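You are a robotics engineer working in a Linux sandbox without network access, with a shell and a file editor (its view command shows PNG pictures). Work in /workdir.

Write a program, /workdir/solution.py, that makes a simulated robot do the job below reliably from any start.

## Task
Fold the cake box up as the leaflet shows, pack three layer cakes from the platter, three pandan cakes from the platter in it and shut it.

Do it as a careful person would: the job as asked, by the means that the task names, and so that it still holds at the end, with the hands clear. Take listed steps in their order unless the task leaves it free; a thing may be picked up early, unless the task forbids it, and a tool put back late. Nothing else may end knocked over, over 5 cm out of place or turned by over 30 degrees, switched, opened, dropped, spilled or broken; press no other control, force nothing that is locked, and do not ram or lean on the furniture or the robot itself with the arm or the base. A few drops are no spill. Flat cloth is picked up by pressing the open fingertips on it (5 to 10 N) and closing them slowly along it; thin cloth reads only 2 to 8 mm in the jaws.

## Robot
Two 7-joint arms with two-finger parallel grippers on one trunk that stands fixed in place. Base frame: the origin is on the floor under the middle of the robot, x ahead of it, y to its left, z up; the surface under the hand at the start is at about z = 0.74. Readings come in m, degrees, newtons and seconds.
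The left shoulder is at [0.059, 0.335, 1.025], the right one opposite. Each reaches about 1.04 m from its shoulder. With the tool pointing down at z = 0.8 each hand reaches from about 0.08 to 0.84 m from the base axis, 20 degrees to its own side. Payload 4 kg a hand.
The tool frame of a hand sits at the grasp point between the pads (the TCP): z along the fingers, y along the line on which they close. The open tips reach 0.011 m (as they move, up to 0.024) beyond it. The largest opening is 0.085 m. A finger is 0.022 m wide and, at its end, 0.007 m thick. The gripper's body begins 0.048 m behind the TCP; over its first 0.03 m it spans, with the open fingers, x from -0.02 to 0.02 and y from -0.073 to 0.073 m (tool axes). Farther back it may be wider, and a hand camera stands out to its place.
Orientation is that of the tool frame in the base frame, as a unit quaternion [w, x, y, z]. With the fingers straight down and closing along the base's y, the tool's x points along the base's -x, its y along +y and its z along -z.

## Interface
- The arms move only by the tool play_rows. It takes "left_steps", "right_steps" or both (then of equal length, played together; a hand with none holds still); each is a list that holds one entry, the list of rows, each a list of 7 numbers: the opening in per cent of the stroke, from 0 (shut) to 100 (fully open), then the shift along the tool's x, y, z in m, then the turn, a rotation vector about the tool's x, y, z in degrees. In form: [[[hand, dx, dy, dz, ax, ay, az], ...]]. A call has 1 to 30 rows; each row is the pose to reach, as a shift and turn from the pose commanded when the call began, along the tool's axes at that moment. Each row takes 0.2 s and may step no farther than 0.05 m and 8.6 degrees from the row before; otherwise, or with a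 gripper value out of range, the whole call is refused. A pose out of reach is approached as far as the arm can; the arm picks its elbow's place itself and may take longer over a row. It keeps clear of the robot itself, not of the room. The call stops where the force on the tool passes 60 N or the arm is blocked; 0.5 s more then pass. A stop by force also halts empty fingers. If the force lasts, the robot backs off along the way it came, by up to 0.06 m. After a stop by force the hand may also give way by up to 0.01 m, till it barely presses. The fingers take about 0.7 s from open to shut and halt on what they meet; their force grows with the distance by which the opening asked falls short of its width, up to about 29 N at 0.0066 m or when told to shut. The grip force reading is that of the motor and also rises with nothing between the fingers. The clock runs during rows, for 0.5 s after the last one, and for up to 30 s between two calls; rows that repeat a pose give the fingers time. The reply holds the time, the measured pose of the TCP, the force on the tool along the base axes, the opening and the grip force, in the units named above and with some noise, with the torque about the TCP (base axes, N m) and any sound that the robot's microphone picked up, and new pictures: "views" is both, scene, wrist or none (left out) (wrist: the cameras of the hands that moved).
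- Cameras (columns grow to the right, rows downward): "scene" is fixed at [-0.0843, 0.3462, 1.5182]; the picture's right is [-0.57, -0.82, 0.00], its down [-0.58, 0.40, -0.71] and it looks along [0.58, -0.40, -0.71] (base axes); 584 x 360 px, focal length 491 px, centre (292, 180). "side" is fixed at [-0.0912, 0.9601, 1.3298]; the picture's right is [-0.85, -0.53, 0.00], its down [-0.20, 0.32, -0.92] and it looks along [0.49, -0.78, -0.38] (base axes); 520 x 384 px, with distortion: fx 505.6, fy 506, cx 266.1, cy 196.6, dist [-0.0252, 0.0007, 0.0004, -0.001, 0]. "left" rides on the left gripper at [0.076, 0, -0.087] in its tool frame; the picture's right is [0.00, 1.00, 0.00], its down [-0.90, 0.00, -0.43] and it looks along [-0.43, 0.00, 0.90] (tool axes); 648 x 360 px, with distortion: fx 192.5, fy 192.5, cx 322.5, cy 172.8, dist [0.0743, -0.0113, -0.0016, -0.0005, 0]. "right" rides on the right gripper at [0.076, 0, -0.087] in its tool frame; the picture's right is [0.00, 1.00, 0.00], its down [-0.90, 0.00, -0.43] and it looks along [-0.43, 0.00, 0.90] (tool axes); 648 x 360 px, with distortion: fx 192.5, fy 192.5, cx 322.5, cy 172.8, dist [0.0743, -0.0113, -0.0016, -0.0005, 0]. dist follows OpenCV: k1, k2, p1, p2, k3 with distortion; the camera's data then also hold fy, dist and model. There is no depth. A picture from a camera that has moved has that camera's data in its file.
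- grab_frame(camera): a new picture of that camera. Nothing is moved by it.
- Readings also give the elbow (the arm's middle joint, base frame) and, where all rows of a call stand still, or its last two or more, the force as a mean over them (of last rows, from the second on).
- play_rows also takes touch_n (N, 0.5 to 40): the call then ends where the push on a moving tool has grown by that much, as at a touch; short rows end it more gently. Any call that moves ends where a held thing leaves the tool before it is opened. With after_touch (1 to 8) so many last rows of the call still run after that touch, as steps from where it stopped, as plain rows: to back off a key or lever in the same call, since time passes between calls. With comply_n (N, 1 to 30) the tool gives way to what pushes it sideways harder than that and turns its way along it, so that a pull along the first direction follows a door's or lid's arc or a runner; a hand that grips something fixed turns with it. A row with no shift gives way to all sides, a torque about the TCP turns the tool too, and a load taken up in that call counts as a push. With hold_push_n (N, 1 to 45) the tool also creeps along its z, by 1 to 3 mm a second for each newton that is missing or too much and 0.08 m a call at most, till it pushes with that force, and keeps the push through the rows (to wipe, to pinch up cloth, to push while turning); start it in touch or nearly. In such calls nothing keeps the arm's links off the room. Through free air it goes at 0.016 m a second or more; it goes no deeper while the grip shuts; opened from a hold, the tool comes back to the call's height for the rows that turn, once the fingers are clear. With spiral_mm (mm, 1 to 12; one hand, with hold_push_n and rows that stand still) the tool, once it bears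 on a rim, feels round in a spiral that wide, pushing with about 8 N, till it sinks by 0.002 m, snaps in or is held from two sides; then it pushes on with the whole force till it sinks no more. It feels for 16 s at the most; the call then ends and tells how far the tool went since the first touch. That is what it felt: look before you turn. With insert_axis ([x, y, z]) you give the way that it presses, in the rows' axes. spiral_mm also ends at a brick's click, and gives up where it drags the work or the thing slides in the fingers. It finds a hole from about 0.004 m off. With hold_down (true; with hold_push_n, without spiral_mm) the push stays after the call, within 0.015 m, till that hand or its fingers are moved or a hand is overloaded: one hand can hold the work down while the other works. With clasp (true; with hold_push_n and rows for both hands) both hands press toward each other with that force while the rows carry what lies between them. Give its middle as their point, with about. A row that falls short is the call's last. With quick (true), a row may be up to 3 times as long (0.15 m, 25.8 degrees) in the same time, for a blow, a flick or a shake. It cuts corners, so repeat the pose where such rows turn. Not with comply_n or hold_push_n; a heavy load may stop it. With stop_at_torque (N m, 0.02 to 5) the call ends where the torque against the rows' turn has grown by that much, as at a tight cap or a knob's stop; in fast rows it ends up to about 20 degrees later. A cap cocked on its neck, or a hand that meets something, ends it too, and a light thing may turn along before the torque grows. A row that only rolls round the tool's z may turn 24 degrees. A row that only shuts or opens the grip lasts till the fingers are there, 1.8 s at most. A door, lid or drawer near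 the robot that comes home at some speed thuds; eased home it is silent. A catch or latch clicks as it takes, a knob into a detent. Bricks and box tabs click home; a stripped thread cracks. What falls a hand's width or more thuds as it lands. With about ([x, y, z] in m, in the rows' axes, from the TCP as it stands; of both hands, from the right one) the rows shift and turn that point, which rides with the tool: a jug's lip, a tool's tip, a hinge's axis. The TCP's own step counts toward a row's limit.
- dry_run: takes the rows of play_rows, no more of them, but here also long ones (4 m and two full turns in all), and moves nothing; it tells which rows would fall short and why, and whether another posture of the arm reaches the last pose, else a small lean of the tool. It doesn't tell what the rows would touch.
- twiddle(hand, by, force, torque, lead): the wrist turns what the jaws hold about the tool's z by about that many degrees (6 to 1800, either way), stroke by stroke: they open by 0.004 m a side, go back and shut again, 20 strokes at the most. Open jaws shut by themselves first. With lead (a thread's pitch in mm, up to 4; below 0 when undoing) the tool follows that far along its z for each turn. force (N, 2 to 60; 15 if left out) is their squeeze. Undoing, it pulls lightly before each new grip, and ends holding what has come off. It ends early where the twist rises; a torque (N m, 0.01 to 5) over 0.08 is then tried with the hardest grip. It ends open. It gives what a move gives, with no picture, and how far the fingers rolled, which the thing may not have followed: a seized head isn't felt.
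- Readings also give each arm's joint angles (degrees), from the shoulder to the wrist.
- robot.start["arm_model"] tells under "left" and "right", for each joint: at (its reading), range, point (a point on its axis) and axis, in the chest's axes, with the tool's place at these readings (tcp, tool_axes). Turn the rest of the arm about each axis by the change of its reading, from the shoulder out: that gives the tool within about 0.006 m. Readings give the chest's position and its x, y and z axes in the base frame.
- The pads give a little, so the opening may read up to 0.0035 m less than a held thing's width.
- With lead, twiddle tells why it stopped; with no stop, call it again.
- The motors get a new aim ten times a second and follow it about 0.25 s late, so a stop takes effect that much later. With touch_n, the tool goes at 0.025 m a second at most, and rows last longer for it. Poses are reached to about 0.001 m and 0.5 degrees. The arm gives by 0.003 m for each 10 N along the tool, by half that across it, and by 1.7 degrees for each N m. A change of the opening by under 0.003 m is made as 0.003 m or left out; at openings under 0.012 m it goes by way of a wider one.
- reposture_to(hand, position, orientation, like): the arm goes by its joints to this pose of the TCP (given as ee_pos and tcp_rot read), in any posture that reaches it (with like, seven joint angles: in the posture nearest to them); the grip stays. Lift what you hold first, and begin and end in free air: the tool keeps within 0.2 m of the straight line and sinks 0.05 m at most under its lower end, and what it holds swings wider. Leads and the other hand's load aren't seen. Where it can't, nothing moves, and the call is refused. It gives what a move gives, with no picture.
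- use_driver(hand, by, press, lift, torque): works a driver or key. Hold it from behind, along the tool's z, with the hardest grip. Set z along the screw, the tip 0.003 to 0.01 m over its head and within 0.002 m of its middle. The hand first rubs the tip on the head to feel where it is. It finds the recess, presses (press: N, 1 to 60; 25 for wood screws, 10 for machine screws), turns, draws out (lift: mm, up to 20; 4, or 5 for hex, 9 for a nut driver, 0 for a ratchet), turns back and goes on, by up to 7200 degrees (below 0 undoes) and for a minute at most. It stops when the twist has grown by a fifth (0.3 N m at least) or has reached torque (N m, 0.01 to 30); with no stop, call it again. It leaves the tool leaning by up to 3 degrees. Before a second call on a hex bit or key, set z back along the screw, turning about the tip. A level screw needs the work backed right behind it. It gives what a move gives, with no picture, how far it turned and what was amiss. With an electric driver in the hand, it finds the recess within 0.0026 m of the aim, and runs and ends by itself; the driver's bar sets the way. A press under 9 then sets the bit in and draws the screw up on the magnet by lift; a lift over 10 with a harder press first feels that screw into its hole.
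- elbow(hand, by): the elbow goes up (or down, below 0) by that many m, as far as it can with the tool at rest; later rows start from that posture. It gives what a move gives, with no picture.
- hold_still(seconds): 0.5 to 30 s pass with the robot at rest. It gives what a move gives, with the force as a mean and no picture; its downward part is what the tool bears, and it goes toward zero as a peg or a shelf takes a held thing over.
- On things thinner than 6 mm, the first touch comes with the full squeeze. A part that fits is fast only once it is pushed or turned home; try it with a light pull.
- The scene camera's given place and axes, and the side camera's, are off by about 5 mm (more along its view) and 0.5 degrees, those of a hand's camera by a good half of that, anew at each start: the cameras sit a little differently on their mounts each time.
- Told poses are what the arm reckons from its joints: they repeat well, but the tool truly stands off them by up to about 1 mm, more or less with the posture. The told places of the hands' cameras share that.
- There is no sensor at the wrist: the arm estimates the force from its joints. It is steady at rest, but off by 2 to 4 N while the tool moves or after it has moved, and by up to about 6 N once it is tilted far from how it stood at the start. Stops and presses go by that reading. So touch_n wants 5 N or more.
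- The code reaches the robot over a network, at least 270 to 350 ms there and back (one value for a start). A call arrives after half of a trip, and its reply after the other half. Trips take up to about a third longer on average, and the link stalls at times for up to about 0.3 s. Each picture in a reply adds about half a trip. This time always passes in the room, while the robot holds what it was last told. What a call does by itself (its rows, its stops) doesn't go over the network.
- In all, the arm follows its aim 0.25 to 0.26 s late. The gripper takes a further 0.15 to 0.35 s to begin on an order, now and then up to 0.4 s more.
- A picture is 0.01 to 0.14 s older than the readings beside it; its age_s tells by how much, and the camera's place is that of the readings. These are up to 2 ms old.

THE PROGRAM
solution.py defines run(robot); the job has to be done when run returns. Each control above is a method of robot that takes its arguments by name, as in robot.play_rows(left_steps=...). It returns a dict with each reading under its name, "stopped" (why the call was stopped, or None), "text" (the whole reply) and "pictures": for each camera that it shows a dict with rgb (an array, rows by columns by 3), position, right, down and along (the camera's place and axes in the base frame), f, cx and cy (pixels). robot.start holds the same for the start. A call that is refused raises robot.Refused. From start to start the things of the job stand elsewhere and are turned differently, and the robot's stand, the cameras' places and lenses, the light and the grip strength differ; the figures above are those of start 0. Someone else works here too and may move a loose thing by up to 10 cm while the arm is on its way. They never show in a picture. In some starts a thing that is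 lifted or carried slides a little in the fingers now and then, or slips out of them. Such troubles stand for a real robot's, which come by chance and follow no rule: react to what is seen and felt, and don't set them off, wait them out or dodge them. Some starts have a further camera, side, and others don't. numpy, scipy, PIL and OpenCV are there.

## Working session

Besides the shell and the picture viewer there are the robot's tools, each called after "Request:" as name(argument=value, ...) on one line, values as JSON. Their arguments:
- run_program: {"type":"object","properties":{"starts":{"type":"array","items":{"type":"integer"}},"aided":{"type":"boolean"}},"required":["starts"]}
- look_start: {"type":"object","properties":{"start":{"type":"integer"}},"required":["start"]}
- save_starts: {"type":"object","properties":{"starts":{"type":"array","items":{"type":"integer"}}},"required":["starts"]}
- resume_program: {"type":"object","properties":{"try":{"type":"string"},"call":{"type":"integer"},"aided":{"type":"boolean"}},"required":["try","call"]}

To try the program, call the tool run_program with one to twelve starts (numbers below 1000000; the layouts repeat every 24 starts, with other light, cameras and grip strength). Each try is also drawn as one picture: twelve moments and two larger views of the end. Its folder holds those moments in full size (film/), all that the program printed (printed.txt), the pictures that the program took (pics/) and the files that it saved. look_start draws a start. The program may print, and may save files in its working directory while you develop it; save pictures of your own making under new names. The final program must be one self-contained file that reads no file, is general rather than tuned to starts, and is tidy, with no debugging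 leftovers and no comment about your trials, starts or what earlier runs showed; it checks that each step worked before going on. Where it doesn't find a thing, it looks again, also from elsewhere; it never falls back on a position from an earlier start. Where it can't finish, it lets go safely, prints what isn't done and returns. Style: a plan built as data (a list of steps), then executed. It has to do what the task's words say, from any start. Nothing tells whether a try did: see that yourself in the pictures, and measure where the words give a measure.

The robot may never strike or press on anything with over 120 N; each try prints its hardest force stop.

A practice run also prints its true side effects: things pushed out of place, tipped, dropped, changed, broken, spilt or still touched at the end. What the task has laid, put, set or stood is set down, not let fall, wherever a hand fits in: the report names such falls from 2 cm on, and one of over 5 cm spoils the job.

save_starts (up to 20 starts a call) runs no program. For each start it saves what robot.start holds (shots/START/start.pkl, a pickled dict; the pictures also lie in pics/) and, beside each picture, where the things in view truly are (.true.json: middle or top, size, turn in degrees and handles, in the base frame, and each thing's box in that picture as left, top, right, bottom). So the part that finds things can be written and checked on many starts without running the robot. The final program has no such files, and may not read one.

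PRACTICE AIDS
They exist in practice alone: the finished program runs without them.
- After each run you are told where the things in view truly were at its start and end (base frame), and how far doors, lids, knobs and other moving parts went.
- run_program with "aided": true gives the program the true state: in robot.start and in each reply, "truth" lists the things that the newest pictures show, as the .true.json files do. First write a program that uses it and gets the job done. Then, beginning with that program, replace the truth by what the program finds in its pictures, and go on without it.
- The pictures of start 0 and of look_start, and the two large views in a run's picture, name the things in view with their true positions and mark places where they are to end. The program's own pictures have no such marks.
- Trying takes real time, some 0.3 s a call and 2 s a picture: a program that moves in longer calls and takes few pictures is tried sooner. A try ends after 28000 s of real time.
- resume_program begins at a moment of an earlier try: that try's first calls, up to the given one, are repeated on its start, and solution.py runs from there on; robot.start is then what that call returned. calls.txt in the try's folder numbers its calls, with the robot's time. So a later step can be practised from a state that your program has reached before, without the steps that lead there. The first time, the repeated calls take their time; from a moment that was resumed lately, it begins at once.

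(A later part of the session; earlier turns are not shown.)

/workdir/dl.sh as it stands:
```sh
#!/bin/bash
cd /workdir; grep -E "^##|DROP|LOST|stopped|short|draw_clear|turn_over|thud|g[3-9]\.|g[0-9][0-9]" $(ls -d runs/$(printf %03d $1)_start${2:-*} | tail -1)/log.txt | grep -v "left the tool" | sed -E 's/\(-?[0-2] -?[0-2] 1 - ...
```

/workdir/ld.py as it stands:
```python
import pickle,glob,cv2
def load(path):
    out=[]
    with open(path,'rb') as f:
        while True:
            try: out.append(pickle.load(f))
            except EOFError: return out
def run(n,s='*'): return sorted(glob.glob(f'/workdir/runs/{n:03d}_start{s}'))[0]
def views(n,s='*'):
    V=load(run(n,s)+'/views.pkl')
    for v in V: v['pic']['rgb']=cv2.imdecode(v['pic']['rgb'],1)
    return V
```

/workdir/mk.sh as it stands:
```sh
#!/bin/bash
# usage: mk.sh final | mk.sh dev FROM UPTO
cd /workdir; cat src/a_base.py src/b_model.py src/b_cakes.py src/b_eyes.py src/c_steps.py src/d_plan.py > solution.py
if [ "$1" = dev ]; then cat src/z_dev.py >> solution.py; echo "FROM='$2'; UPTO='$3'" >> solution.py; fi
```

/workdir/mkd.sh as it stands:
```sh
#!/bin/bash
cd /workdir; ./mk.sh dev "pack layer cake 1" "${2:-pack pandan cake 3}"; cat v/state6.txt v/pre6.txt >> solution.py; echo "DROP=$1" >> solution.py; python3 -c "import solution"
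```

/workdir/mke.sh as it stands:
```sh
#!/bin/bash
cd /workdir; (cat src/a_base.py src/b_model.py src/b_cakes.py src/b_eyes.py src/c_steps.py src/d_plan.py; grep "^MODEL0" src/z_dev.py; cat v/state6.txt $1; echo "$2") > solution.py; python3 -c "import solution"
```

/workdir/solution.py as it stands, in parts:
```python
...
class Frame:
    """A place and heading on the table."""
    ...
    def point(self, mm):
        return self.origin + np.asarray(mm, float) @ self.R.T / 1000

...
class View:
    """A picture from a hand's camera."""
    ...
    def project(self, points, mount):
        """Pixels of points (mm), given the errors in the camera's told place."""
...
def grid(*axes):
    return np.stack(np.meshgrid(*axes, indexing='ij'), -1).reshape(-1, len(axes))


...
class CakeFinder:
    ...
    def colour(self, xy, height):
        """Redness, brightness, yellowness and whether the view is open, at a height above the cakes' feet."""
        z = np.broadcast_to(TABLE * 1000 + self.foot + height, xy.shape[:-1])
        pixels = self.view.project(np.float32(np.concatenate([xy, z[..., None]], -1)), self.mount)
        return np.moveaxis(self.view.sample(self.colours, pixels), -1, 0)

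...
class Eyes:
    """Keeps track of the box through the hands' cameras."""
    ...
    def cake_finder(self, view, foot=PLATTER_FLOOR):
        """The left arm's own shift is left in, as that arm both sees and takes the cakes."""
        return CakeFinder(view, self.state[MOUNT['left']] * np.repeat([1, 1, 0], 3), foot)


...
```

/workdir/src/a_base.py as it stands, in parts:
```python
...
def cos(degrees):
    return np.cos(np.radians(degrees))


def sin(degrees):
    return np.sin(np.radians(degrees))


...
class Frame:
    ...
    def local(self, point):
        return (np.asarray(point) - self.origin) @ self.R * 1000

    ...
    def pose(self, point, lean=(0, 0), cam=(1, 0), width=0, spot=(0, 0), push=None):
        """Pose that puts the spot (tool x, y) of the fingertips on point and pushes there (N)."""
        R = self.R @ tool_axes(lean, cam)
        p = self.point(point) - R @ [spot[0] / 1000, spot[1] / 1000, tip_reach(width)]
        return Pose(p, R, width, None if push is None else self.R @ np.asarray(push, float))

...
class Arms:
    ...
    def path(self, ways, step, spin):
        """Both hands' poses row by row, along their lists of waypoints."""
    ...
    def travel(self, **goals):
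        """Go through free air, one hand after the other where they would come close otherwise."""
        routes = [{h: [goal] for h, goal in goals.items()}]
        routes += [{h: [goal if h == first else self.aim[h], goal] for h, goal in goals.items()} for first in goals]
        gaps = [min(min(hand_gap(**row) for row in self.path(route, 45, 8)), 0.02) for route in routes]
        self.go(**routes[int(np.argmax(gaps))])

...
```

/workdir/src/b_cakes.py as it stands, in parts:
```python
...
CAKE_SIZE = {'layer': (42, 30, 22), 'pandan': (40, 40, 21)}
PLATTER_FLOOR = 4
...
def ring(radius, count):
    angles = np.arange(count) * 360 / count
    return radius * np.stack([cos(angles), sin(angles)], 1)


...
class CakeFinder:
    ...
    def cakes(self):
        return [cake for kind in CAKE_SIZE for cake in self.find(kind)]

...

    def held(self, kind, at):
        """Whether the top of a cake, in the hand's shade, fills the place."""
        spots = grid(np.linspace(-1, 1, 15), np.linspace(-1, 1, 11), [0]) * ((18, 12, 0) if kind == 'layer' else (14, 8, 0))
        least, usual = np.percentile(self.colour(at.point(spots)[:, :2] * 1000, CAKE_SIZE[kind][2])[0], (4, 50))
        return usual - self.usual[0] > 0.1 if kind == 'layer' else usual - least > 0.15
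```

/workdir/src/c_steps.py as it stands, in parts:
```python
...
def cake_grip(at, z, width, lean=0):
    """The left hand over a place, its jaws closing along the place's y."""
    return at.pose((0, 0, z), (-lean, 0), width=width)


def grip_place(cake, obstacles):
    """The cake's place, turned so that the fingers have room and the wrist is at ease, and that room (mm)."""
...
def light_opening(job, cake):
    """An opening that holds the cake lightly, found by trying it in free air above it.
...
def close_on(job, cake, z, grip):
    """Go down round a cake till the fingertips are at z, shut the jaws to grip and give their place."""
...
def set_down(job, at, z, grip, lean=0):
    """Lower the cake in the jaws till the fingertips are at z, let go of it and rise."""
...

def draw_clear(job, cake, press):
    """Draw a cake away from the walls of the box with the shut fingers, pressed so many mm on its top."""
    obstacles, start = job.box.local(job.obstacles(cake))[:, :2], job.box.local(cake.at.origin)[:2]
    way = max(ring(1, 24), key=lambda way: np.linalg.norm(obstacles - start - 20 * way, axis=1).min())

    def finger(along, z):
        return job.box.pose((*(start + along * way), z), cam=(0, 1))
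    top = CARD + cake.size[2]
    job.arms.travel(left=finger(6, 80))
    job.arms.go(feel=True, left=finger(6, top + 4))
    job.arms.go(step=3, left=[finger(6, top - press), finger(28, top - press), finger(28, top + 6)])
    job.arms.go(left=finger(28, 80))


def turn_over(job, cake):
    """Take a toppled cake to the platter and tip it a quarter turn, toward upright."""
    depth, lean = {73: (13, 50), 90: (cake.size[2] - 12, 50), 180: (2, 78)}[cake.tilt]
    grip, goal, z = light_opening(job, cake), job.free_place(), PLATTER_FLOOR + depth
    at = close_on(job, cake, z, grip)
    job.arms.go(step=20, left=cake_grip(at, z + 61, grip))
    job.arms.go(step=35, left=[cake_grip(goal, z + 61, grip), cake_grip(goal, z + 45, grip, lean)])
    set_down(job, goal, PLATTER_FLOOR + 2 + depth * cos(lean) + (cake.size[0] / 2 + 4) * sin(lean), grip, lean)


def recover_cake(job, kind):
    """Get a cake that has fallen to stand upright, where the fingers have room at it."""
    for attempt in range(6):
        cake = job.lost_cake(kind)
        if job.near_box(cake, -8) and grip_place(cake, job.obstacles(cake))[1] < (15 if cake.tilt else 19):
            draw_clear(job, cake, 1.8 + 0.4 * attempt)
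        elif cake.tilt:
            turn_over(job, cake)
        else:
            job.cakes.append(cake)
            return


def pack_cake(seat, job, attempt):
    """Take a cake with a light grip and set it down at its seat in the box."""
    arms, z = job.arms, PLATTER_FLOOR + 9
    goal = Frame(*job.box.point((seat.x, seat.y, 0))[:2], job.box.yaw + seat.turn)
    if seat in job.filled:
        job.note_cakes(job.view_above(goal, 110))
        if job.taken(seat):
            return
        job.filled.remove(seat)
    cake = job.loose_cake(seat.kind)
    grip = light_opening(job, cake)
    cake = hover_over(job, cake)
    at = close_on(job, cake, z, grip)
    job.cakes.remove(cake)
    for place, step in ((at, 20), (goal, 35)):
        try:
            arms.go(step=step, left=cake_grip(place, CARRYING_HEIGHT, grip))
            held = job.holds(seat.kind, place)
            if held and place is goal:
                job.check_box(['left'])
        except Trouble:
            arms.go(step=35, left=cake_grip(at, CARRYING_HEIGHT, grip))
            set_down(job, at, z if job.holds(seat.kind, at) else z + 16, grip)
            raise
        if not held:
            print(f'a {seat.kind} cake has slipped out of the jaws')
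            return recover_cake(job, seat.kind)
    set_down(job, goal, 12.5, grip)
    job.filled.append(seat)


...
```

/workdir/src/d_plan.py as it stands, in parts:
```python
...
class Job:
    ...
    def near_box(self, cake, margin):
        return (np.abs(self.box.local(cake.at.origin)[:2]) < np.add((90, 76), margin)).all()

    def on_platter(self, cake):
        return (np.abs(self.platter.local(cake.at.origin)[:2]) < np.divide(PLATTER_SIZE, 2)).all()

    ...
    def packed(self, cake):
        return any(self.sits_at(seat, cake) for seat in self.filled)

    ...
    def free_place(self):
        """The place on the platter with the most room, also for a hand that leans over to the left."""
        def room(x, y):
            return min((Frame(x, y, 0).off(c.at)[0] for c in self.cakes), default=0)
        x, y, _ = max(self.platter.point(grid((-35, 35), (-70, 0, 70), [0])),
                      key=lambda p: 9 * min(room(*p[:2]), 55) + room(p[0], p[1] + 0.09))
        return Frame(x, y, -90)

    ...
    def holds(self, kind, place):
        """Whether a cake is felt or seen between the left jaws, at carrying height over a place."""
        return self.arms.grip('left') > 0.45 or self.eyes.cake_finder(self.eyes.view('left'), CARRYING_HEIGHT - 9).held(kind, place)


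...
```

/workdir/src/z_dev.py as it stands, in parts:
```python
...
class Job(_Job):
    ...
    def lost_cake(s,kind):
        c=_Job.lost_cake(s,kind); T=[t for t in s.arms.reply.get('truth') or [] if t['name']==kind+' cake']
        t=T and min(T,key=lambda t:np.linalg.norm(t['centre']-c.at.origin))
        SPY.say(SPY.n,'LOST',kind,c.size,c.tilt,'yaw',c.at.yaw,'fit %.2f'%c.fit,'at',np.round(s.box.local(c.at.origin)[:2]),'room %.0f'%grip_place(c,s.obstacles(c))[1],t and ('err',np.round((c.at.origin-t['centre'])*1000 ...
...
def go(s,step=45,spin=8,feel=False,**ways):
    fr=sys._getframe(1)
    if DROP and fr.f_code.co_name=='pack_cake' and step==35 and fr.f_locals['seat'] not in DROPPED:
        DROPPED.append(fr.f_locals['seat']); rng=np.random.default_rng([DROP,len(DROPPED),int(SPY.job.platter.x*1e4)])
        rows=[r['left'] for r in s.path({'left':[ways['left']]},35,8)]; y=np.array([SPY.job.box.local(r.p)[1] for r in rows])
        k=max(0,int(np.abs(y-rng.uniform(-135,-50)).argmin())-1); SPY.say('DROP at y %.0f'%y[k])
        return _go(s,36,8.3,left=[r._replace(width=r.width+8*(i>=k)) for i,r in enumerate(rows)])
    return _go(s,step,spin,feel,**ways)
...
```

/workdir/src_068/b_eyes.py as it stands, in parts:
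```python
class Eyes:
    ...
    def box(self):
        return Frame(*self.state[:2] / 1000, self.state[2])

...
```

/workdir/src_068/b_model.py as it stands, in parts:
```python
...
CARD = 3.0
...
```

```bash
cd /workdir && sed -n '/## pack layer cake 2/,/## pack layer cake 3/p' runs/070_start6/log.txt | cut -c1-220; cat > v/t1.py <<'E'
import sys; sys.path.insert(0,'/workdir')
from ld import *
V=views(70)
for v in V:
    if 'layer cake 2' in v['step']: print(v['n'],v['cam'],v['who'])
E
python3 v/t1.py
```

```text
## pack layer cake 2
50 TRY 0
51 light_opening:1080  (0 2 1 -0 t0)  
52 light_opening:1082  (0 2 1 -0 t0)  
53 light_opening:1082  (0 2 1 -0 t0)  
54 light_opening:1087  (0 2 1 -0 t0)  
55 hover_over:1100  (0 2 1 -0 t0)  
56 hover_over:1101  (0 2 1 -0 t0)  
57 cake moved by 0.8 fit 0.84 room 28
58 close_on:1112  (0 2 1 -0 t0)  cake[  1.  -1. -53.] t0 w44.1 g0.0 
59 close_on:1113  (0 2 1 -0 t0)  cake[  1.  -1. -22.] t0 w44.1 g0.0 
60 close_on:1114  (0 2 1 -0 t0)  cake[ -0.  -1. -22.] t0 w28.8 g1.4 
61 pack_cake:1180  (0 2 1 -0 t0)  cake[  0.  -1. -23.] t0 w28.8 g0.2 
DROP at y -120
63 MOVED layer cake [0.457 0.1   0.751] tilt 0
63 pack_cake:1180 RS=90 (0 3 1 1 t0)  w36.3 g0.2 
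64    RFE=90
66 set_down:1122  (0 3 1 1 t0)  w28.5 g0.2 
67 set_down:1123  (0 3 1 1 t0)  w35.7 g0.1 
68 set_down:1124  (0 3 1 1 t0)  w35.7 g0.1 
72 look q0.30 shift 1 0.1  l68,-249:0.99 l-20,-95:0.82 l-49,-2:0.62 p32,-308:0.71 p-27,-272:0.70 p-86,-236:0.66
72 TRY 1
74 view_above:1442  (-0 2 1 1 t0)  
76 light_opening:1080  (-0 2 1 1 t0)  
77 light_opening:1082  (-0 2 1 1 t0)  
78 light_opening:1082  (-0 2 1 1 t0)  
79 light_opening:1087  (-0 2 1 1 t0)  
80 hover_over:1100  (-0 2 1 1 t0)  
81 hover_over:1101  (-0 2 1 1 t0)  
82 cake moved by 1.3 fit 0.85 room 28
83 close_on:1112  (-0 2 1 1 t0)  cake[ -0.  -1. -52.] t0 w44.1 g0.1 
84 close_on:1113  (-0 2 1 1 t0)  cake[  0.  -1. -22.] t0 w43.5 g0.2 
85 close_on:1114  (-0 2 1 1 t0)  cake[  0.  -1. -22.] t0 w29.7 g1.1 
86 pack_cake:1180  (-0 2 1 1 t0)  cake[  0.  -1. -22.] t0 w29.1 g1.0 
87 pack_cake:1180  (-0 2 1 1 t0)  cake[  0.  -1. -21.] t0 w29.1 g1.1 
89 set_down:1122  (-0 2 1 1 t0)  cake[  1.  -1. -21.] t0 w29.1 g0.6 
90 set_down:1123  (-0 2 1 1 t0)  cake[  0.  -1. -22.] t0 w36.3 g0.1 
91 set_down:1124  (-0 2 1 1 t0)  cake[ -1.  -1. -83.] t0 w36.3 g0.0 
95 look q0.31 shift 0 0.1  l-20,-95:0.83 l1,-1:0.63 l-49,-1:0.57 p31,-308:0.77 p-27,-271:0.74 p-86,-235:0.72
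   -> True 0.435 0.008 179.4 RS=90 LS=90 RFE=93 LFE=92 RBE=91 LBE=91 FW=91 TOP=89 IW=179 BW=36 RW=93 LW=89 FL=64 elb [ 0.2  -0.31  1.42]
## pack layer cake 3
57 left cake_near
62 left holds
64 left holds
65 left check_box
71 left look
72 right look
75 left view_above
82 left cake_near
88 left check_box
94 left look
95 right look
```

```bash
cd /workdir && export OMP_NUM_THREADS=1 OPENBLAS_NUM_THREADS=1 && ./mk.sh final && cp solution.py v/sol.py && cat > v/t1.py <<'E'
import sys; sys.path.insert(0,'/workdir'); sys.path.insert(0,'/workdir/v')
from ld import *
from sol import *
V=views(70)
out=[]
for v in V:
    if v['who']=='holds':
        view=View('left',v['pic']); e=Eyes(None); e.state=v['state']
        p,R=v['aim']['left'][:2]
        yaw=np.degrees(np.arctan2(R[1,0],R[0,0]))
        at=Frame(p[0],p[1],yaw)
        f=e.cake_finder(view,65)
        spots = grid(np.linspace(-1, 1, 15), np.linspace(-1, 1, 11), [0]) * (18, 12, 0)
        c=f.colour(at.point(spots)[:, :2] * 1000, 22)[0]-f.usual[0]
        print(v['n'],np.round(np.percentile(c,(4,25,50,75,96)),2))
        px=view.project(np.float32(at.point(spots+(0,0,87))*1000),f.mount)
        im=v['pic']['rgb'][...,::-1].copy()
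        im=cv2.resize(im,None,fx=2,fy=2)
        for q in px: cv2.circle(im,(int(q[0]*2),int(q[1]*2)),1,(255,255,0),-1)
        out.append(im[200:720,348:948])
cv2.imwrite('v/o.png',np.hstack(out[:4]))
E
python3 v/t1.py
```

```text
20 [-0.1  -0.07  0.03  0.04  0.06]
62 [0.68 0.83 0.85 0.87 0.9 ]
64 [0.02 0.08 0.4  0.64 0.74]
```

View /workdir/v/o.png

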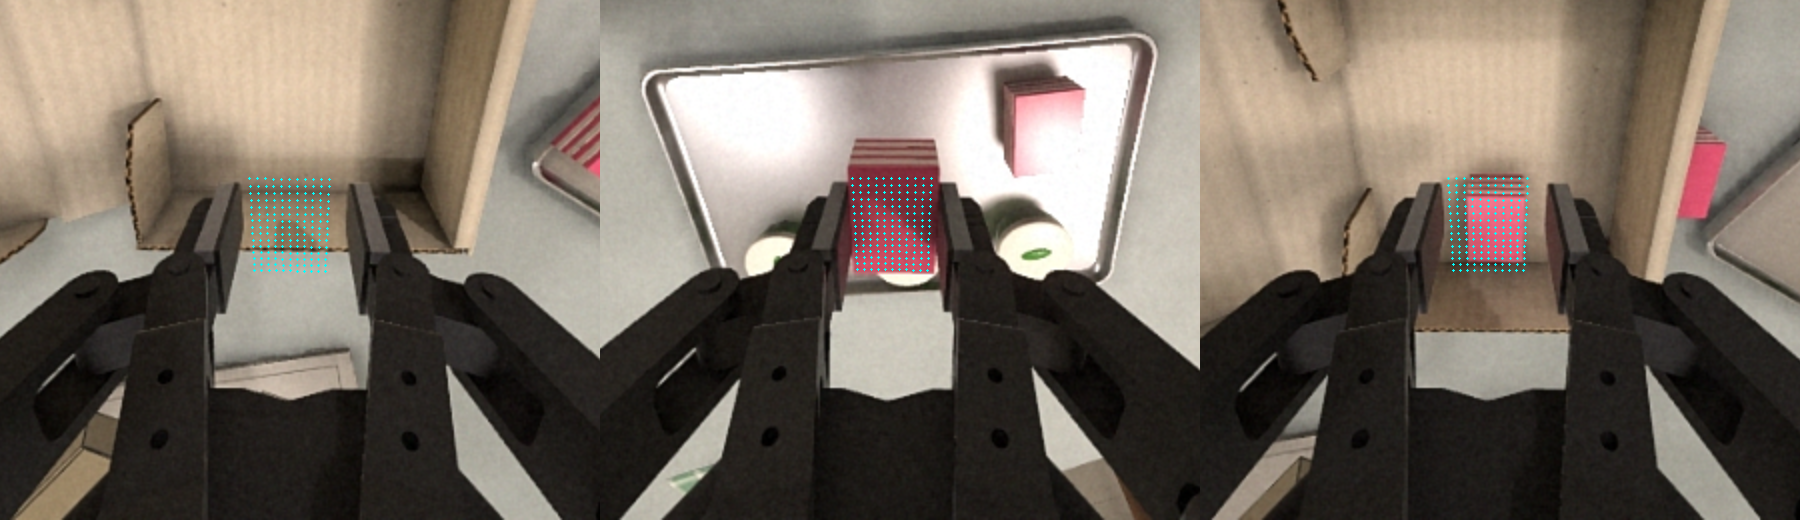

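```bash
cd /workdir && grep -l "left the tool" runs/06[4-9]*/log.txt runs/070*/log.txt | wc -l; grep -H "left the tool" runs/06[4-9]*/log.txt | grep -E "pack_cake|set_down|close_on|carry" | cut -c1-200 | head -30; grep -H "slipped" runs/06[4-9]*/printed.txt; ls -d runs/06[3-9]* | wc -l
```

```text
25
runs/065_start11/log.txt:361 pack_cake:1076  (0 -1 1 0 t0)  cake[ -0.  -0. -24.] t0 w28.1 g1.1 stopped in row 1 (left hand): the held thing left the tool; the commanded pose is now the measured one
runs/065_start20/log.txt:426 pack_cake:1066  (-0 1 1 -0 t0)  cake[  1.  -1. -21.] t0 w31.7 g0.1 stopped in row 1 (left hand): the held thing left the tool; the commanded pose is now the measured one
runs/065_start23/log.txt:450 pack_cake:1076  (1 -0 1 1 t0)  cake[ -0.  -0. -21.] t0 w38.4 g1.2 stopped in row 1 (left hand): the held thing left the tool; the commanded pose is now the measured one
runs/068_start15/log.txt:401 pack_cake:1066  (0 2 1 0 t0)  cake[ -1.  -0. -22.] t0 w29.1 g0.1 stopped in row 1 (left hand): the held thing left the tool; the commanded pose is now the measured one
runs/068_start42/log.txt:436 set_down:1071  (-0 2 1 0 t0)  cake[  0.  -3. -20.] t0 w38.4 g1.0 stopped in row 5 (left hand): the held thing left the tool; the commanded pose is now the measured one
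36
```

```bash
cd /workdir && cat > v/t2.py <<'E'
import sys; sys.path.insert(0,'/workdir'); sys.path.insert(0,'/workdir/v')
from ld import *
import numpy as np, os
out=[]
for d in sorted(glob.glob('runs/06[3-9]_*')+glob.glob('runs/07*')):
    if not os.path.exists(d+'/views.pkl'): continue
    for v in load(d+'/views.pkl'):
        if v['who'] in('holds',) and v['cam']=='left':
            p,R=v['aim']['left'][:2]
            T=[t for t in v['truth'] or [] if t['name'].endswith(' cake')]
            held=any(np.linalg.norm(np.array(t['centre'])-p)<0.04 for t in T)
            v['held']=held; v['dir']=d; out.append(v)
pickle.dump(out,open('v/holds.pkl','wb'))
print(len(out),sum(v['held'] for v in out)); print([(v['dir'],v['n'],v['step']) for v in out if not v['held']])
E
python3 v/t2.py
```

```text
Traceback (most recent call last):
  File "/workdir/v/t2.py", line 8, in <module>
    if v['who'] in('holds',) and v['cam']=='left':
       ~^^^^^^^
KeyError: 'who'
```

```bash
cd /workdir && cat > v/t2.py <<'E'
import sys; sys.path.insert(0,'/workdir'); sys.path.insert(0,'/workdir/v')
from ld import *
import numpy as np, os
out=[]
for d in sorted(glob.glob('runs/06[0-9]_*')+glob.glob('runs/07*')):
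    if not os.path.exists(d+'/views.pkl'): continue
    for v in load(d+'/views.pkl'):
        if v['cam']=='left' and 'pack' in v['step'] and 'aim' in v:
            p,R,w=v['aim']['left'][:3]
            z=(p[2]-0.74)*1000
            if not(90<z<103 and w<42): continue
            T=[t for t in v['truth'] or [] if t['name'].endswith(' cake')]
            held=any(np.linalg.norm(np.array(t['centre'])-p)<0.04 for t in T)
            v['held']=held; v['dir']=d; out.append(v)
pickle.dump(out,open('v/holds.pkl','wb'))
print(len(out),sum(v['held'] for v in out)); print([(v['dir'],v['n'],v['step']) for v in out if not v['held']])
E
python3 v/t2.py; cat runs/068_start15/printed.txt; sed -n '/## pack layer cake 3/,/## pack pandan cake 2/p' runs/068_start15/log.txt | cut -c1-170 | head -60
```

```text
pack layer cake 2: the cake has left the jaws
## pack layer cake 3
414 TRY 0
415 pack_cake:1059  (1 2 1 0 t0)  cake[  -1.   -1. -108.] t0 w44.0 g0.2 
416 light_opening:1026  (1 2 1 0 t0)  
417 light_opening:1026  (1 2 1 0 t0)  
418 light_opening:1031  (1 2 1 0 t0)  
419 hover_over:1040  (1 2 1 0 t0)  
420 hover_over:1041  (1 2 1 0 t0)  
421 cake moved by 2.6 fit 0.65 room 28
422 pack_cake:1064  (1 2 1 0 t0)  cake[ -2.   1. -52.] t0 w44.0 g0.0 
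423 pack_cake:1065  (1 2 1 0 t0)  cake[ -1.   1. -21.] t0 w44.0 g0.0 
424 pack_cake:1066  (1 2 1 0 t0)  cake[ -1.   1. -22.] t0 w29.6 g1.7 
425 pack_cake:1076  (1 2 1 0 t0)  cake[ -1.   1. -22.] t0 w29.6 g1.1 
427 pack_cake:1076  (1 2 1 0 t0)  cake[  0.   0. -22.] t0 w29.6 g1.3 
430 set_down:1071  (1 2 1 0 t0)  cake[  0.   0. -22.] t0 w29.6 g1.6 
431 set_down:1072  (1 2 1 0 t0)  cake[  0.  -0. -22.] t0 w35.6 g0.1 
432 set_down:1073  (1 2 1 0 t0)  cake[ -0.  -0. -84.] t0 w35.6 g0.1 
436 look q0.30 shift 0 0.1  l50,-0:0.83 l-3,-0:0.73 l-55,0:0.42 p-14,-149:0.61 p-154,-155:1.40
   -> True 0.437 0.009 179.6 RS=89 LS=90 RFE=94 LFE=93 RBE=90 LBE=90 FW=91 TOP=89 IW=178 BW=35 RW=90 LW=88 FL=64 elb [ 0.19 -0.3   1.42]
## pack pandan cake 1
436 TRY 0
437 pack_cake:1059  (0 2 1 0 t0)  cake[  -2.   -1. -105.] t0 w54.0 g0.1 
438 light_opening:1026  (0 2 1 0 t0)  
439 light_opening:1026  (0 2 1 0 t0)  
440 light_opening:1031  (0 2 1 0 t0)  
441 hover_over:1040  (0 2 1 0 t0)  
442 MOVED pandan cake [0.453 0.215 0.755] tilt 0
442 hover_over:1041  (0 2 1 0 t0)  
443 MOVED pandan cake [0.454 0.228 0.755] tilt 0
443 cake moved by 68.6 fit 1.00 room 28
444 hover_over:1040  (0 2 1 0 t0)  
445 hover_over:1041  (0 2 1 0 t0)  
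446 cake moved by 0.6 fit 0.90 room 28
447 pack_cake:1064  (0 2 1 0 t0)  cake[ -3.   2. -51.] t0 w54.0 g0.0 
448 pack_cake:1065  (0 2 1 0 t0)  cake[ -2.   3. -21.] t0 w54.0 g0.0 
449 pack_cake:1066  (0 2 1 0 t0)  cake[ -1.   2. -21.] t0 w38.4 g0.3 
450 pack_cake:1076  (0 2 1 0 t0)  cake[ -0.   2. -22.] t0 w38.4 g0.5 
452 pack_cake:1076  (0 2 1 0 t0)  cake[  0.   2. -22.] t0 w38.4 g0.8 
455 set_down:1071  (0 2 1 0 t0)  cake[ -1.   2. -21.] t0 w38.4 g0.3 
456 set_down:1072  (0 2 1 0 t0)  cake[ -1.   2. -21.] t0 w45.2 g0.0 
457 set_down:1073  (0 2 1 0 t0)  cake[ -0.   2. -82.] t0 w45.2 g0.0 
461 look q0.30 shift 0 0.1  l50,-0:0.82 l-3,0:0.66 l-54,1:0.42 p-33,39:0.60 p-153,-156:1.43
   -> True 0.438 0.009 179.5 RS=89 LS=90 RFE=94 LFE=93 RBE=90 LBE=90 FW=91 TOP=89 IW=178 BW=35 RW=90 LW=88 FL=64 elb [ 0.19 -0.3   1.42]
## pack pandan cake 2Traceback (most recent call last):
  File "/workdir/v/t2.py", line 8, in <module>
    if v['cam']=='left' and 'pack' in v['step'] and 'aim' in v:
                                      ~^^^^^^^^
KeyError: 'step'
```

```bash
cd /workdir && sed -i "s/'pack' in v\['step'\]/'pack' in v.get('step','pack')/; s/v\['n'\],v\['step'\]/v['n'],v.get('step')/" v/t2.py && python3 v/t2.py
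```

```text
424 417
[('runs/065_start6', 362, 'pack layer cake 1'), ('runs/065_start6', 364, 'pack layer cake 1'), ('runs/068_start15', 381, 'pack layer cake 2'), ('runs/068_start15', 383, 'pack layer cake 2'), ('runs/070_start6', 20, 'pack layer cake 1'), ('runs/070_start6', 64, 'pack layer cake 2'), ('runs/070_start6', 65, 'pack layer cake 2')]
```

```bash
cd /workdir && export OMP_NUM_THREADS=1 OPENBLAS_NUM_THREADS=1 && cat > v/t1.py <<'E'
import sys; sys.path.insert(0,'/workdir'); sys.path.insert(0,'/workdir/v')
from ld import *
from sol import *
V=pickle.load(open('v/holds.pkl','rb'))
L=[];P=[];ims=[]
for v in V:
    v['pic']['rgb']=cv2.imdecode(v['pic']['rgb'],1)
    view=View('left',v['pic']); e=Eyes(None); e.state=v['state']
    p,R,w=v['aim']['left'][:3]
    yaw=np.degrees(np.arctan2(R[1,0],R[0,0]))
    at=Frame(p[0],p[1],yaw)
    f=e.cake_finder(view,65)
    if w<34:
        spots = grid(np.linspace(-18, 30, 17), np.linspace(-12, 12, 9), [0])
        c=(f.colour(at.point(spots)[:, :2] * 1000, 22)[0]-f.usual[0]).reshape(17,9)
        L.append((c.max(0).min(),np.percentile(c,75,axis=0).min(),v['held'],v['dir'],v['n']))
        key=L[-1][1]
    else:
        spots = grid(np.linspace(-1, 1, 15), np.linspace(-1, 1, 11), [0]) * (14, 8, 0)
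        c=f.colour(at.point(spots)[:, :2] * 1000, 21)[0]-f.usual[0]
        a,b,d=np.percentile(c,(4,50,90))
        P.append((b-a,a,b,d-b,v['held'],v['dir'],v['n'])); key=b-a
    px=view.project(np.float32(at.point(spots+(0,0,87))*1000),f.mount)
    im=cv2.resize(v['pic']['rgb'][...,::-1].copy(),None,fx=2,fy=2)
    for q in px: cv2.circle(im,(int(q[0]*2),int(q[1]*2)),0,(255,255,0),-1)
    if v['held']: ims.append((w<34,key,im[280:580,528:768].copy()))
    v['pic']=None
for r in sorted(L,key=lambda r:r[1])[:14]: print(np.round(r[:2],2),r[2:])
A=np.array([r[:4] for r in P]); print(np.round(np.percentile(A,(0,1,50,99,100),axis=0),2))
rows=[np.hstack([i[2] for i in sorted([i for i in ims if i[0]==k],key=lambda i:i[1])[:6]]) for k in (True,False)]
cv2.imwrite('v/o.png',np.vstack(rows))
E
python3 v/t1.py
```

```text
[0.03 0.02] (False, 'runs/065_start6', 362)
[0.06 0.02] (False, 'runs/068_start15', 383)
[0.06 0.03] (False, 'runs/068_start15', 381)
[0.05 0.05] (False, 'runs/065_start6', 364)
[0.49 0.23] (True, 'runs/068_start25', 414)
[0.47 0.23] (True, 'runs/068_start25', 371)
[0.48 0.24] (True, 'runs/068_start25', 416)
[0.47 0.24] (True, 'runs/068_start25', 373)
[0.55 0.24] (True, 'runs/068_start25', 485)
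[0.48 0.25] (True, 'runs/068_start25', 463)
[0.52 0.25] (True, 'runs/068_start25', 461)
[0.36 0.25] (True, 'runs/065_start4', 382)
[0.58 0.25] (True, 'runs/068_start25', 483)
[0.55 0.25] (True, 'runs/068_start25', 507)
[[ 0.13 -0.47 -0.02  0.  ]
 [ 0.27 -0.44 -0.02  0.  ]
 [ 0.37 -0.35  0.01  0.01]
 [ 0.46 -0.09  0.07  0.02]
 [ 0.5   0.22  0.61  0.12]]
```

View /workdir/v/o.png

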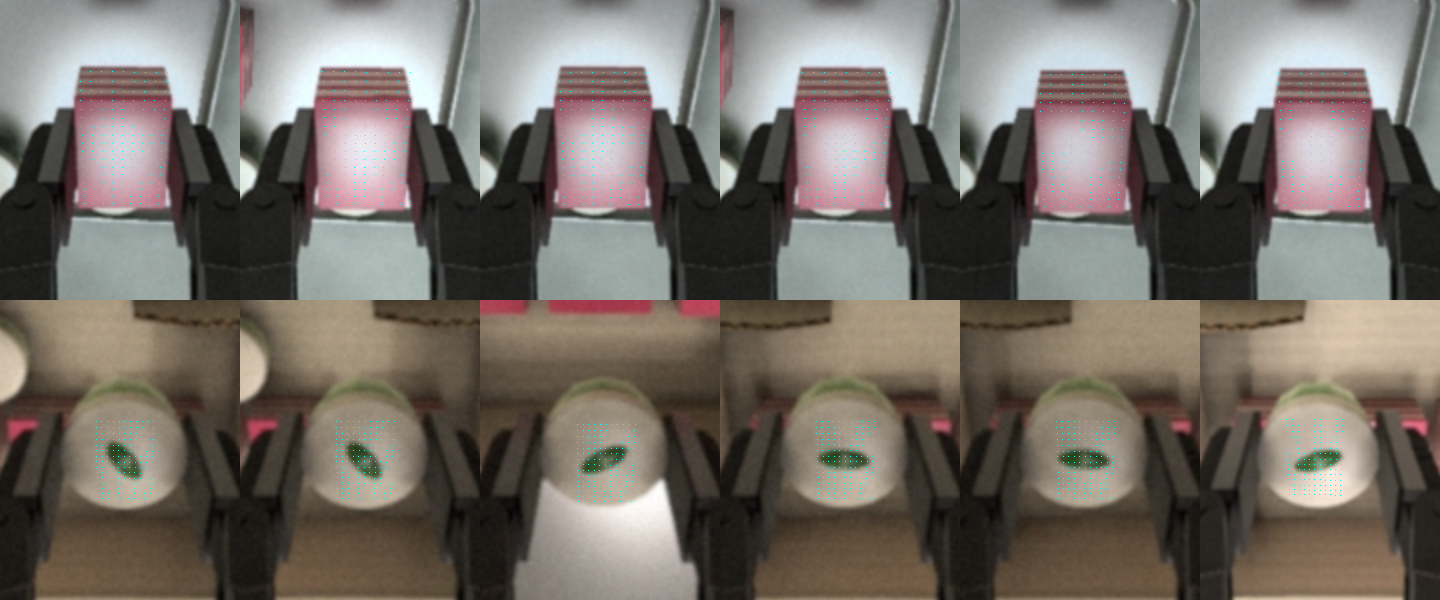

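```bash
cd /workdir && python3 - <<'E'
import re
def sub(f,a,b):
    s=open(f).read(); assert s.count(a)==1,(f,a,s.count(a)); open(f,'w').write(s.replace(a,b))
s=open('src/b_cakes.py').read()
i=s.index('    def held(self, kind, at):')
s=s[:i]+'''    def held(self, kind, at):
        """Whether a cake fills the gap between the jaws: red from pad to pad, or a leaf on a pale disc."""
        near, far, half = (-18, 30, 12) if kind == 'layer' else (-14, 14, 8)
        spots = at.point(grid(np.linspace(near, far, 17), np.linspace(-half, half, 11), [0]))
        redness = self.colour(spots[:, :2] * 1000, CAKE_SIZE[kind][2])[0] - self.usual[0]
        if kind == 'layer':
            return redness.reshape(17, 11).max(0).min() > 0.22
        least, usual, most = np.percentile(redness, (4, 50, 90))
        return usual - least > 0.15 and most < 0.22
'''
open('src/b_cakes.py','w').write(s)

s=open('src/c_steps.py').read()
i=s.index('def draw_clear('); j=s.index('def pack_cake(')
s=s[:i]+'''def draw_clear(job, cake, press):
    """Draw a cake away from what stands next to it, with the shut fingers pressed so many mm on its top."""
    obstacles, start = job.box.local(job.obstacles(cake))[:, :2], job.box.local(cake.at.origin)[:2]
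    way = max(ring(1, 24), key=lambda way: np.linalg.norm(obstacles - start - 20 * way, axis=1).min())

    def finger(along, z):
        return job.box.pose((*(start + along * way), z), cam=(0, 1))
    top = cake.size[2] + (CARD if job.near_box(cake, 0) else PLATTER_FLOOR * job.on_platter(cake))
    job.arms.travel(left=finger(6, 80))
    job.arms.go(feel=True, left=finger(6, top + 4))
    job.arms.go(step=3, left=[finger(6, top - press), finger(28, top - press), finger(28, top + 6)])
    job.arms.go(left=finger(28, 80))


def put_back(job, cake):
    """Take a cake to the platter; one that has toppled is tipped a quarter turn toward upright there."""
    depth, lean = {0: (9, 0), 73: (13, 50), 90: (cake.size[2] - 12, 50), 180: (2, 78)}[cake.tilt]
    grip, goal, z = light_opening(job, cake), job.free_place(), PLATTER_FLOOR + depth
    at = close_on(job, cake, z, grip)
    job.arms.go(step=20, left=cake_grip(at, z + 61, grip))
    job.arms.go(step=35, left=[cake_grip(goal, z + 61, grip), cake_grip(goal, z + 45, grip, lean)])
    set_down(job, goal, PLATTER_FLOOR + 2 + depth * cos(lean) + (cake.size[0] / 2 + 4) * sin(lean), grip, lean)


def has_room(job, cake):
    return grip_place(cake, job.obstacles(cake))[1] >= (19 if job.near_box(cake, 45) else 14)


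def recover_cake(job, kind):
    """Get a cake that has fallen to stand upright, where the fingers have room at it."""
    print(f'a {kind} cake has slipped out of the jaws')
    for attempt in range(6):
        cake = job.lost_cake(kind)
        if not cake.tilt:
            if has_room(job, cake):
                job.cakes.append(cake)
                return
            length, width, height = cake.size
            cake = cake._replace(at=Frame(cake.at.x, cake.at.y, cake.at.yaw + 90), size=(width, length, height))
        if has_room(job, cake):
            put_back(job, cake)
        else:
            draw_clear(job, cake, 1.8 + 0.4 * attempt)


'''+s[j:]
open('src/c_steps.py','w').write(s)
sub('src/c_steps.py','''        job.filled.remove(seat)
''','''        job.filled.remove(seat)
        job.cakes = [c for c in job.cakes if job.packed(c) or not job.near_box(c, 45)]
        return recover_cake(job, seat.kind)
''')
sub('src/c_steps.py','''            print(f'a {seat.kind} cake has slipped out of the jaws')
            return recover''','''            return recover''')
s=open('src/z_dev.py').read().replace('turn_over','put_back'); open('src/z_dev.py','w').write(s)
E
sed -i 's/turn_over/put_back/' dl.sh; grep -n "pack_cake" -A36 src/c_steps.py | sed -n 1,40p
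```

```text
386:def pack_cake(seat, job, attempt):
387-    """Take a cake with a light grip and set it down at its seat in the box."""
388-    arms, z = job.arms, PLATTER_FLOOR + 9
389-    goal = Frame(*job.box.point((seat.x, seat.y, 0))[:2], job.box.yaw + seat.turn)
390-    if seat in job.filled:
391-        job.note_cakes(job.view_above(goal, 110))
392-        if job.taken(seat):
393-            return
394-        job.filled.remove(seat)
395-        job.cakes = [c for c in job.cakes if job.packed(c) or not job.near_box(c, 45)]
396-        return recover_cake(job, seat.kind)
397-    cake = job.loose_cake(seat.kind)
398-    grip = light_opening(job, cake)
399-    cake = hover_over(job, cake)
400-    at = close_on(job, cake, z, grip)
401-    job.cakes.remove(cake)
402-    for place, step in ((at, 20), (goal, 35)):
403-        try:
404-            arms.go(step=step, left=cake_grip(place, CARRYING_HEIGHT, grip))
405-            held = job.holds(seat.kind, place)
406-            if held and place is goal:
407-                job.check_box(['left'])
408-        except Trouble:
409-            arms.go(step=35, left=cake_grip(at, CARRYING_HEIGHT, grip))
410-            set_down(job, at, z if job.holds(seat.kind, at) else z + 16, grip)
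411-            raise
412-        if not held:
413-            return recover_cake(job, seat.kind)
414-    set_down(job, goal, 12.5, grip)
415-    job.filled.append(seat)
416-
417-
418-def backing(box, y, z, lean=40):
419-    """The left hand's open fingers outside the front wall."""
420-    return box.pose((0, y, z), (0, -lean), (0, 1), 60, (11, 0))
421-
422-
```

```bash
cd /workdir && ./mkd.sh 1 && tail -3 solution.py | cut -c1-200
```

```text
    arms=job.arms; arms.aim['left']=arms.aim['left']._replace(width=28.25)
    arms.go(step=20,left=raised(arms.aim['left'],-61)); arms.go(left=arms.aim['left']._replace(width=40)); arms.go(left=raised(arms.aim['left'],90))
DROP=1
```

Request:
resume_program(try="065_start6", call=360, aided=true)

```text
start 6: the program ran to its end; ended at 1458 s after 406 calls; force stops 0; side effects: none; picture: runs/071_start6/film.png
truly, at the start (base frame, m): cake box middle [0.389, -0.072, 0.741], turned 174.0 degrees; layer cake middle [0.428, 0.22, 0.755], turned 53.0 degrees; cake box inside top [0.389, -0.073, 0.743], turned 174.0 degrees; layer cake middle [0.487, 0.182, 0.755], turned 62.0 degrees; layer cake middle [0.369, 0.257, 0.755], turned 60.0 degrees; pandan cake middle [0.406, 0.316, 0.755], turned 158.0 degrees; pandan cake middle [0.524, 0.242, 0.755], turned 58.0 degrees; pandan cake middle [0.465, 0.279, 0.755], turned 108.0 degrees; cake box front wall middle [0.399, 0.029, 0.741], turned to -0.0 degrees (shut 90.0, open 0.0); cake box wall top middle [0.402, 0.057, 0.741], turned to -0.0 degrees (shut 90.0, open 0.0); cake box right side middle [0.273, -0.06, 0.741], turned to -0.0 degrees (shut 90.0, open 0.0); cake box inner wall middle [0.405, 0.084, 0.741], turned to -0.0 degrees (shut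 90.0, open 0.0); cake box right front ear middle [0.284, 0.042, 0.741], turned to -0.0 degrees (shut 90.0, open 0.0); cake box left side middle [0.504, -0.084, 0.741], turned to 0.0 degrees (shut 90.0, open 0.0); cake box left front ear middle [0.515, 0.018, 0.741], turned to -0.0 degrees (shut 90.0, open 0.0); cake box back wall middle [0.379, -0.172, 0.741], turned to -0.0 degrees (shut 90.0, open 0.0)
truly, at the end (base frame, m): cake box middle [0.435, 0.007, 0.741], turned 180.0 degrees; layer cake middle [0.484, 0.005, 0.754], turned -2.0 degrees; cake box inside top [0.435, 0.005, 0.743], turned 180.0 degrees; layer cake middle [0.436, 0.007, 0.754], turned 179.0 degrees; layer cake middle [0.384, 0.008, 0.754], turned 179.0 degrees; pandan cake middle [0.465, -0.034, 0.754], turned 48.0 degrees; pandan cake middle [0.401, -0.044, 0.754], turned 144.0 degrees; pandan cake middle [0.35, 0.131, 0.751], turned -160.0 degrees; cake box lid flap middle [0.434, -0.222, 0.872], turned to 67.9 degrees (shut 90.0, open 0.0); cake box left lid wing middle [0.52, -0.161, 0.828], turned to 92.8 degrees (shut 90.0, open 0.0); cake box lid middle [0.434, -0.168, 0.811], turned to 0.1 degrees (shut 90.0, open 0.0); cake box right lid wing middle [0.348, -0.16, 0.828], turned to 92.2 degrees (shut 90.0, open 0.0); cake box wall top middle [0.436, 0.08, 0.791], turned to 87.5 degrees (shut 90.0, open 0.0); cake box front wall middle [0.436, 0.084, 0.766], turned to 89.4 degrees (shut 90.0, open 0.0); cake box inner wall middle [0.436, 0.077, 0.767], turned to 91.6 degrees (shut 90.0, open 0.0); cake box back wall middle [0.435, -0.09, 0.756], turned to 35.1 degrees (shut 90.0, open 0.0)
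truly, parts that move: cake box front wall turns from 90 (shut) to 0 (open) degrees: -0 at the start, -0 to 89.4 on the way, 89.4 at the end; cake box wall top turns from 90 (shut) to 0 (open) degrees: -0 at the start, -0 to 87.5 on the way, 87.5 at the end; cake box right side turns from 90 (shut) to 0 (open) degrees: -0 at the start, -0 to 89.8 on the way, 89.8 at the end; cake box inner wall turns from 90 (shut) to 0 (open) degrees: -0 at the start, -0 to 91.6 on the way, 91.6 at the end; cake box right front ear turns from 90 (shut) to 0 (open) degrees: -0 at the start, -0 to 89.6 on the way, 89.6 at the end; cake box left side turns from 90 (shut) to 0 (open) degrees: 0 at the start, 0 to 89.8 on the way, 89.8 at the end; cake box left front ear turns from 90 (shut) to 0 (open) degrees: -0 at the start, -0 to 89.6 on the way, 89.6 at the end; cake box back wall turns from 90 (shut) to 0 (open) degrees: -0 at the start, -0 to 35.1 on the way, 35.1 at the end
a layer cake has slipped out of the jaws
a layer cake has slipped out of the jaws
a layer cake has slipped out of the jaws
pack layer cake 3: the fallen layer cake is not in sight
a pandan cake has slipped out of the jaws
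a pandan cake has slipped out of the jaws
a pandan cake has slipped out of the jaws
pack pandan cake 3: the fallen pandan cake is not in sight
pack pandan cake 3: no pandan cake is in sight
pack pandan cake 3: no pandan cake is in sight
pack pandan cake 3: no pandan cake is in sight
Not done: pack pandan cake 3
```

```bash
cd /workdir; ./dl.sh 71; grep -E "MOVED|look q" runs/071_start6/log.txt | cut -c1-150 | tail -42
```

```text
## pack layer cake 1
DROP at y -151
28 LOST layer (42, 30, 22) 0 yaw 48 fit 0.97 at [ -57. -144.] room 28 ('err', ([ 3., 4., -21.]), 'tilt', 14)
## pack layer cake 2
DROP at y -120
71 LOST layer (22, 42, 30) 90 yaw 100 fit 0.93 at [ -8. -97.] room 28 ('err', ([ 1., 2., -15.]), 'tilt', 90)
81 put_back:1150 cake[ 1. -5. -31.] t90 w40.5 g0.9 
82 put_back:1151 cake[ -3. 3. -30.] t90 w40.5 g0.8 
83 put_back:1151 cake[ 1. -20. -23.] t40 w40.5 g1.0 
92 LOST layer (42, 30, 22) 0 yaw 0 fit 0.99 at [ -53. -185.] room 22 ('err', ([ 1., 1., -15.]), 'tilt', 0)
## pack layer cake 3
DROP at y -154
135 LOST layer (22, 42, 30) 90 yaw 144 fit 0.92 at [ 65. -106.] room 8 ('err', ([ -0., 1., -15.]), 'tilt', 90)
136 draw_clear:1139 cake[ 1. -8. -89.] t90 w0.0 g16.8 
137 draw_clear:1140 cake[ 1. -8. -43.] t90 w0.0 g16.7 
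138 draw_clear:1141 cake[ 1. -14. -45.] t90 w0.0 g16.8 
139 draw_clear:1142 cake[ 2. -14. -89.] t90 w0.0 g15.6 
145 LOST layer (22, 42, 30) 90 yaw 144 fit 0.92 at [ 63. -123.] room 28 ('err', ([ 1., 2., -15.]), 'tilt', 90)
153 put_back:1150 cake[ 3. -4. -30.] t90 w40.8 g1.1 
154 put_back:1151 cake[ 1. -21. -22.] t40 w40.8 g1.3 
## pack pandan cake 1
DROP at y -110
210 LOST pandan (40, 40, 21) 0 yaw 0 fit 0.82 at [ -52. -103.] room 28 ('err', ([ 2., 2., -11.]), 'tilt', 0)
## pack pandan cake 2
246 close_on:1118 cake[ 0. -0. -21.] t0 w36.0 g14.9 
DROP at y -144
259 LOST pandan (40, 40, 21) 0 yaw 0 fit 0.82 at [ -34. -158.] room 28 ('err', ([ 4., 5., -20.]), 'tilt', 20)
## pack pandan cake 3
DROP at y -106
316 LOST pandan (40, 40, 21) 180 yaw 0 fit 0.95 at [ 2. -125.] room 28 ('err', ([ 1., 2., -11.]), 'tilt', 180)
329 put_back:1150 w37.5 g0.0 
330 put_back:1151 l-5,-3,-1 w37.5 g0.1 
7 look q0.31 shift 0 0.1  
21 MOVED layer cake [0.491 0.149 0.761] tilt 14
32 look q0.31 shift 0 0.0  l9,-212:1.00 l69,-248:0.98 l-56,-142:0.73 p32,-307:0.83 p-26,-270:0.78 p-86,-234:0.77
52 look q0.32 shift 0 0.0  l9,-212:1.01 l69,-249:0.99 l-49,1:0.61 p-27,-271:0.84 p32,-307:0.79 p-86,-234:0.76
64 MOVED layer cake [0.443 0.104 0.755] tilt 90
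96 look q0.31 shift 0 0.0  l68,-248:0.99 l-51,-184:0.76 l-48,1:0.62 p32,-307:0.87 p-27,-271:0.84 p-86,-235:0.82
116 look q0.31 shift 0 0.0  l68,-248:0.99 l2,-1:0.54 l-49,0:0.59 p32,-307:0.72 p-26,-271:0.69 p-86,-235:0.66
128 MOVED layer cake [0.372 0.115 0.755] tilt 90
138 MOVED layer cake [0.373 0.131 0.755] tilt 90
170 look q0.31 shift 0 0.1  l68,-256:0.94 l2,-1:0.57 l-49,1:0.60 p32,-307:0.93 p-27,-271:0.85 p-86,-234:0.83
191 look q0.32 shift 0 0.0  l51,-2:0.85 l-49,0:0.57 l-2,-1:0.58 p32,-308:0.79 p-27,-271:0.78 p-85,-235:0.71
203 MOVED pandan cake [0.486 0.109 0.751] tilt 0
214 look q0.32 shift 0 0.0  l51,-2:0.88 l-2,-2:0.65 l-49,0:0.56 p32,-307:0.72 p-27,-271:0.70 p-48,-104:0.67
237 look q0.32 shift 0 0.0  l51,-2:0.85 l-49,1:0.55 l-2,-1:0.58 p-30,39:0.86 p-27,-270:0.76 p32,-307:0.75
249 MOVED pandan cake [0.467 0.162 0.76 ] tilt 20
263 look q0.32 shift 0 0.0  l51,-2:0.85 l-48,1:0.57 l-2,-1:0.63 p-29,39:0.85 p32,-307:0.77 p-33,-158:0.63
284 look q0.32 shift 0 0.0  l51,-2:0.85 l-2,-1:0.63 l-49,1:0.54 p34,50:1.21 p-29,39:0.89 p32,-307:0.74
298 MOVED pandan cake [0.434 0.132 0.751] tilt 180
307 look q0.33 shift 0 0.0  l51,-2:0.81 l-2,-1:0.60 l-49,1:0.54 p33,48:1.01 p-30,40:0.79
326 MOVED pandan cake [0.403 0.132 0.751] tilt 180
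327 MOVED pandan cake [0.35  0.131 0.751] tilt 180
352 look q0.32 shift 0 0.1  l50,-2:0.84 l-2,-1:0.61 l-49,1:0.54 p34,50:1.23 p-29,39:0.87
370 look q0.32 shift 0 0.0  l51,-2:0.84 l-2,-1:0.63 l-49,1:0.53 p34,49:1.12 p-29,39:0.84
388 look q0.32 shift 0 0.0  l51,-2:0.85 l-2,-1:0.62 l-49,1:0.55 p34,50:1.22 p-29,39:0.87
406 look q0.32 shift 0 0.0  l51,-2:0.85 l-2,-1:0.62 l-49,1:0.54 p34,50:1.18 p-29,39:0.89
```

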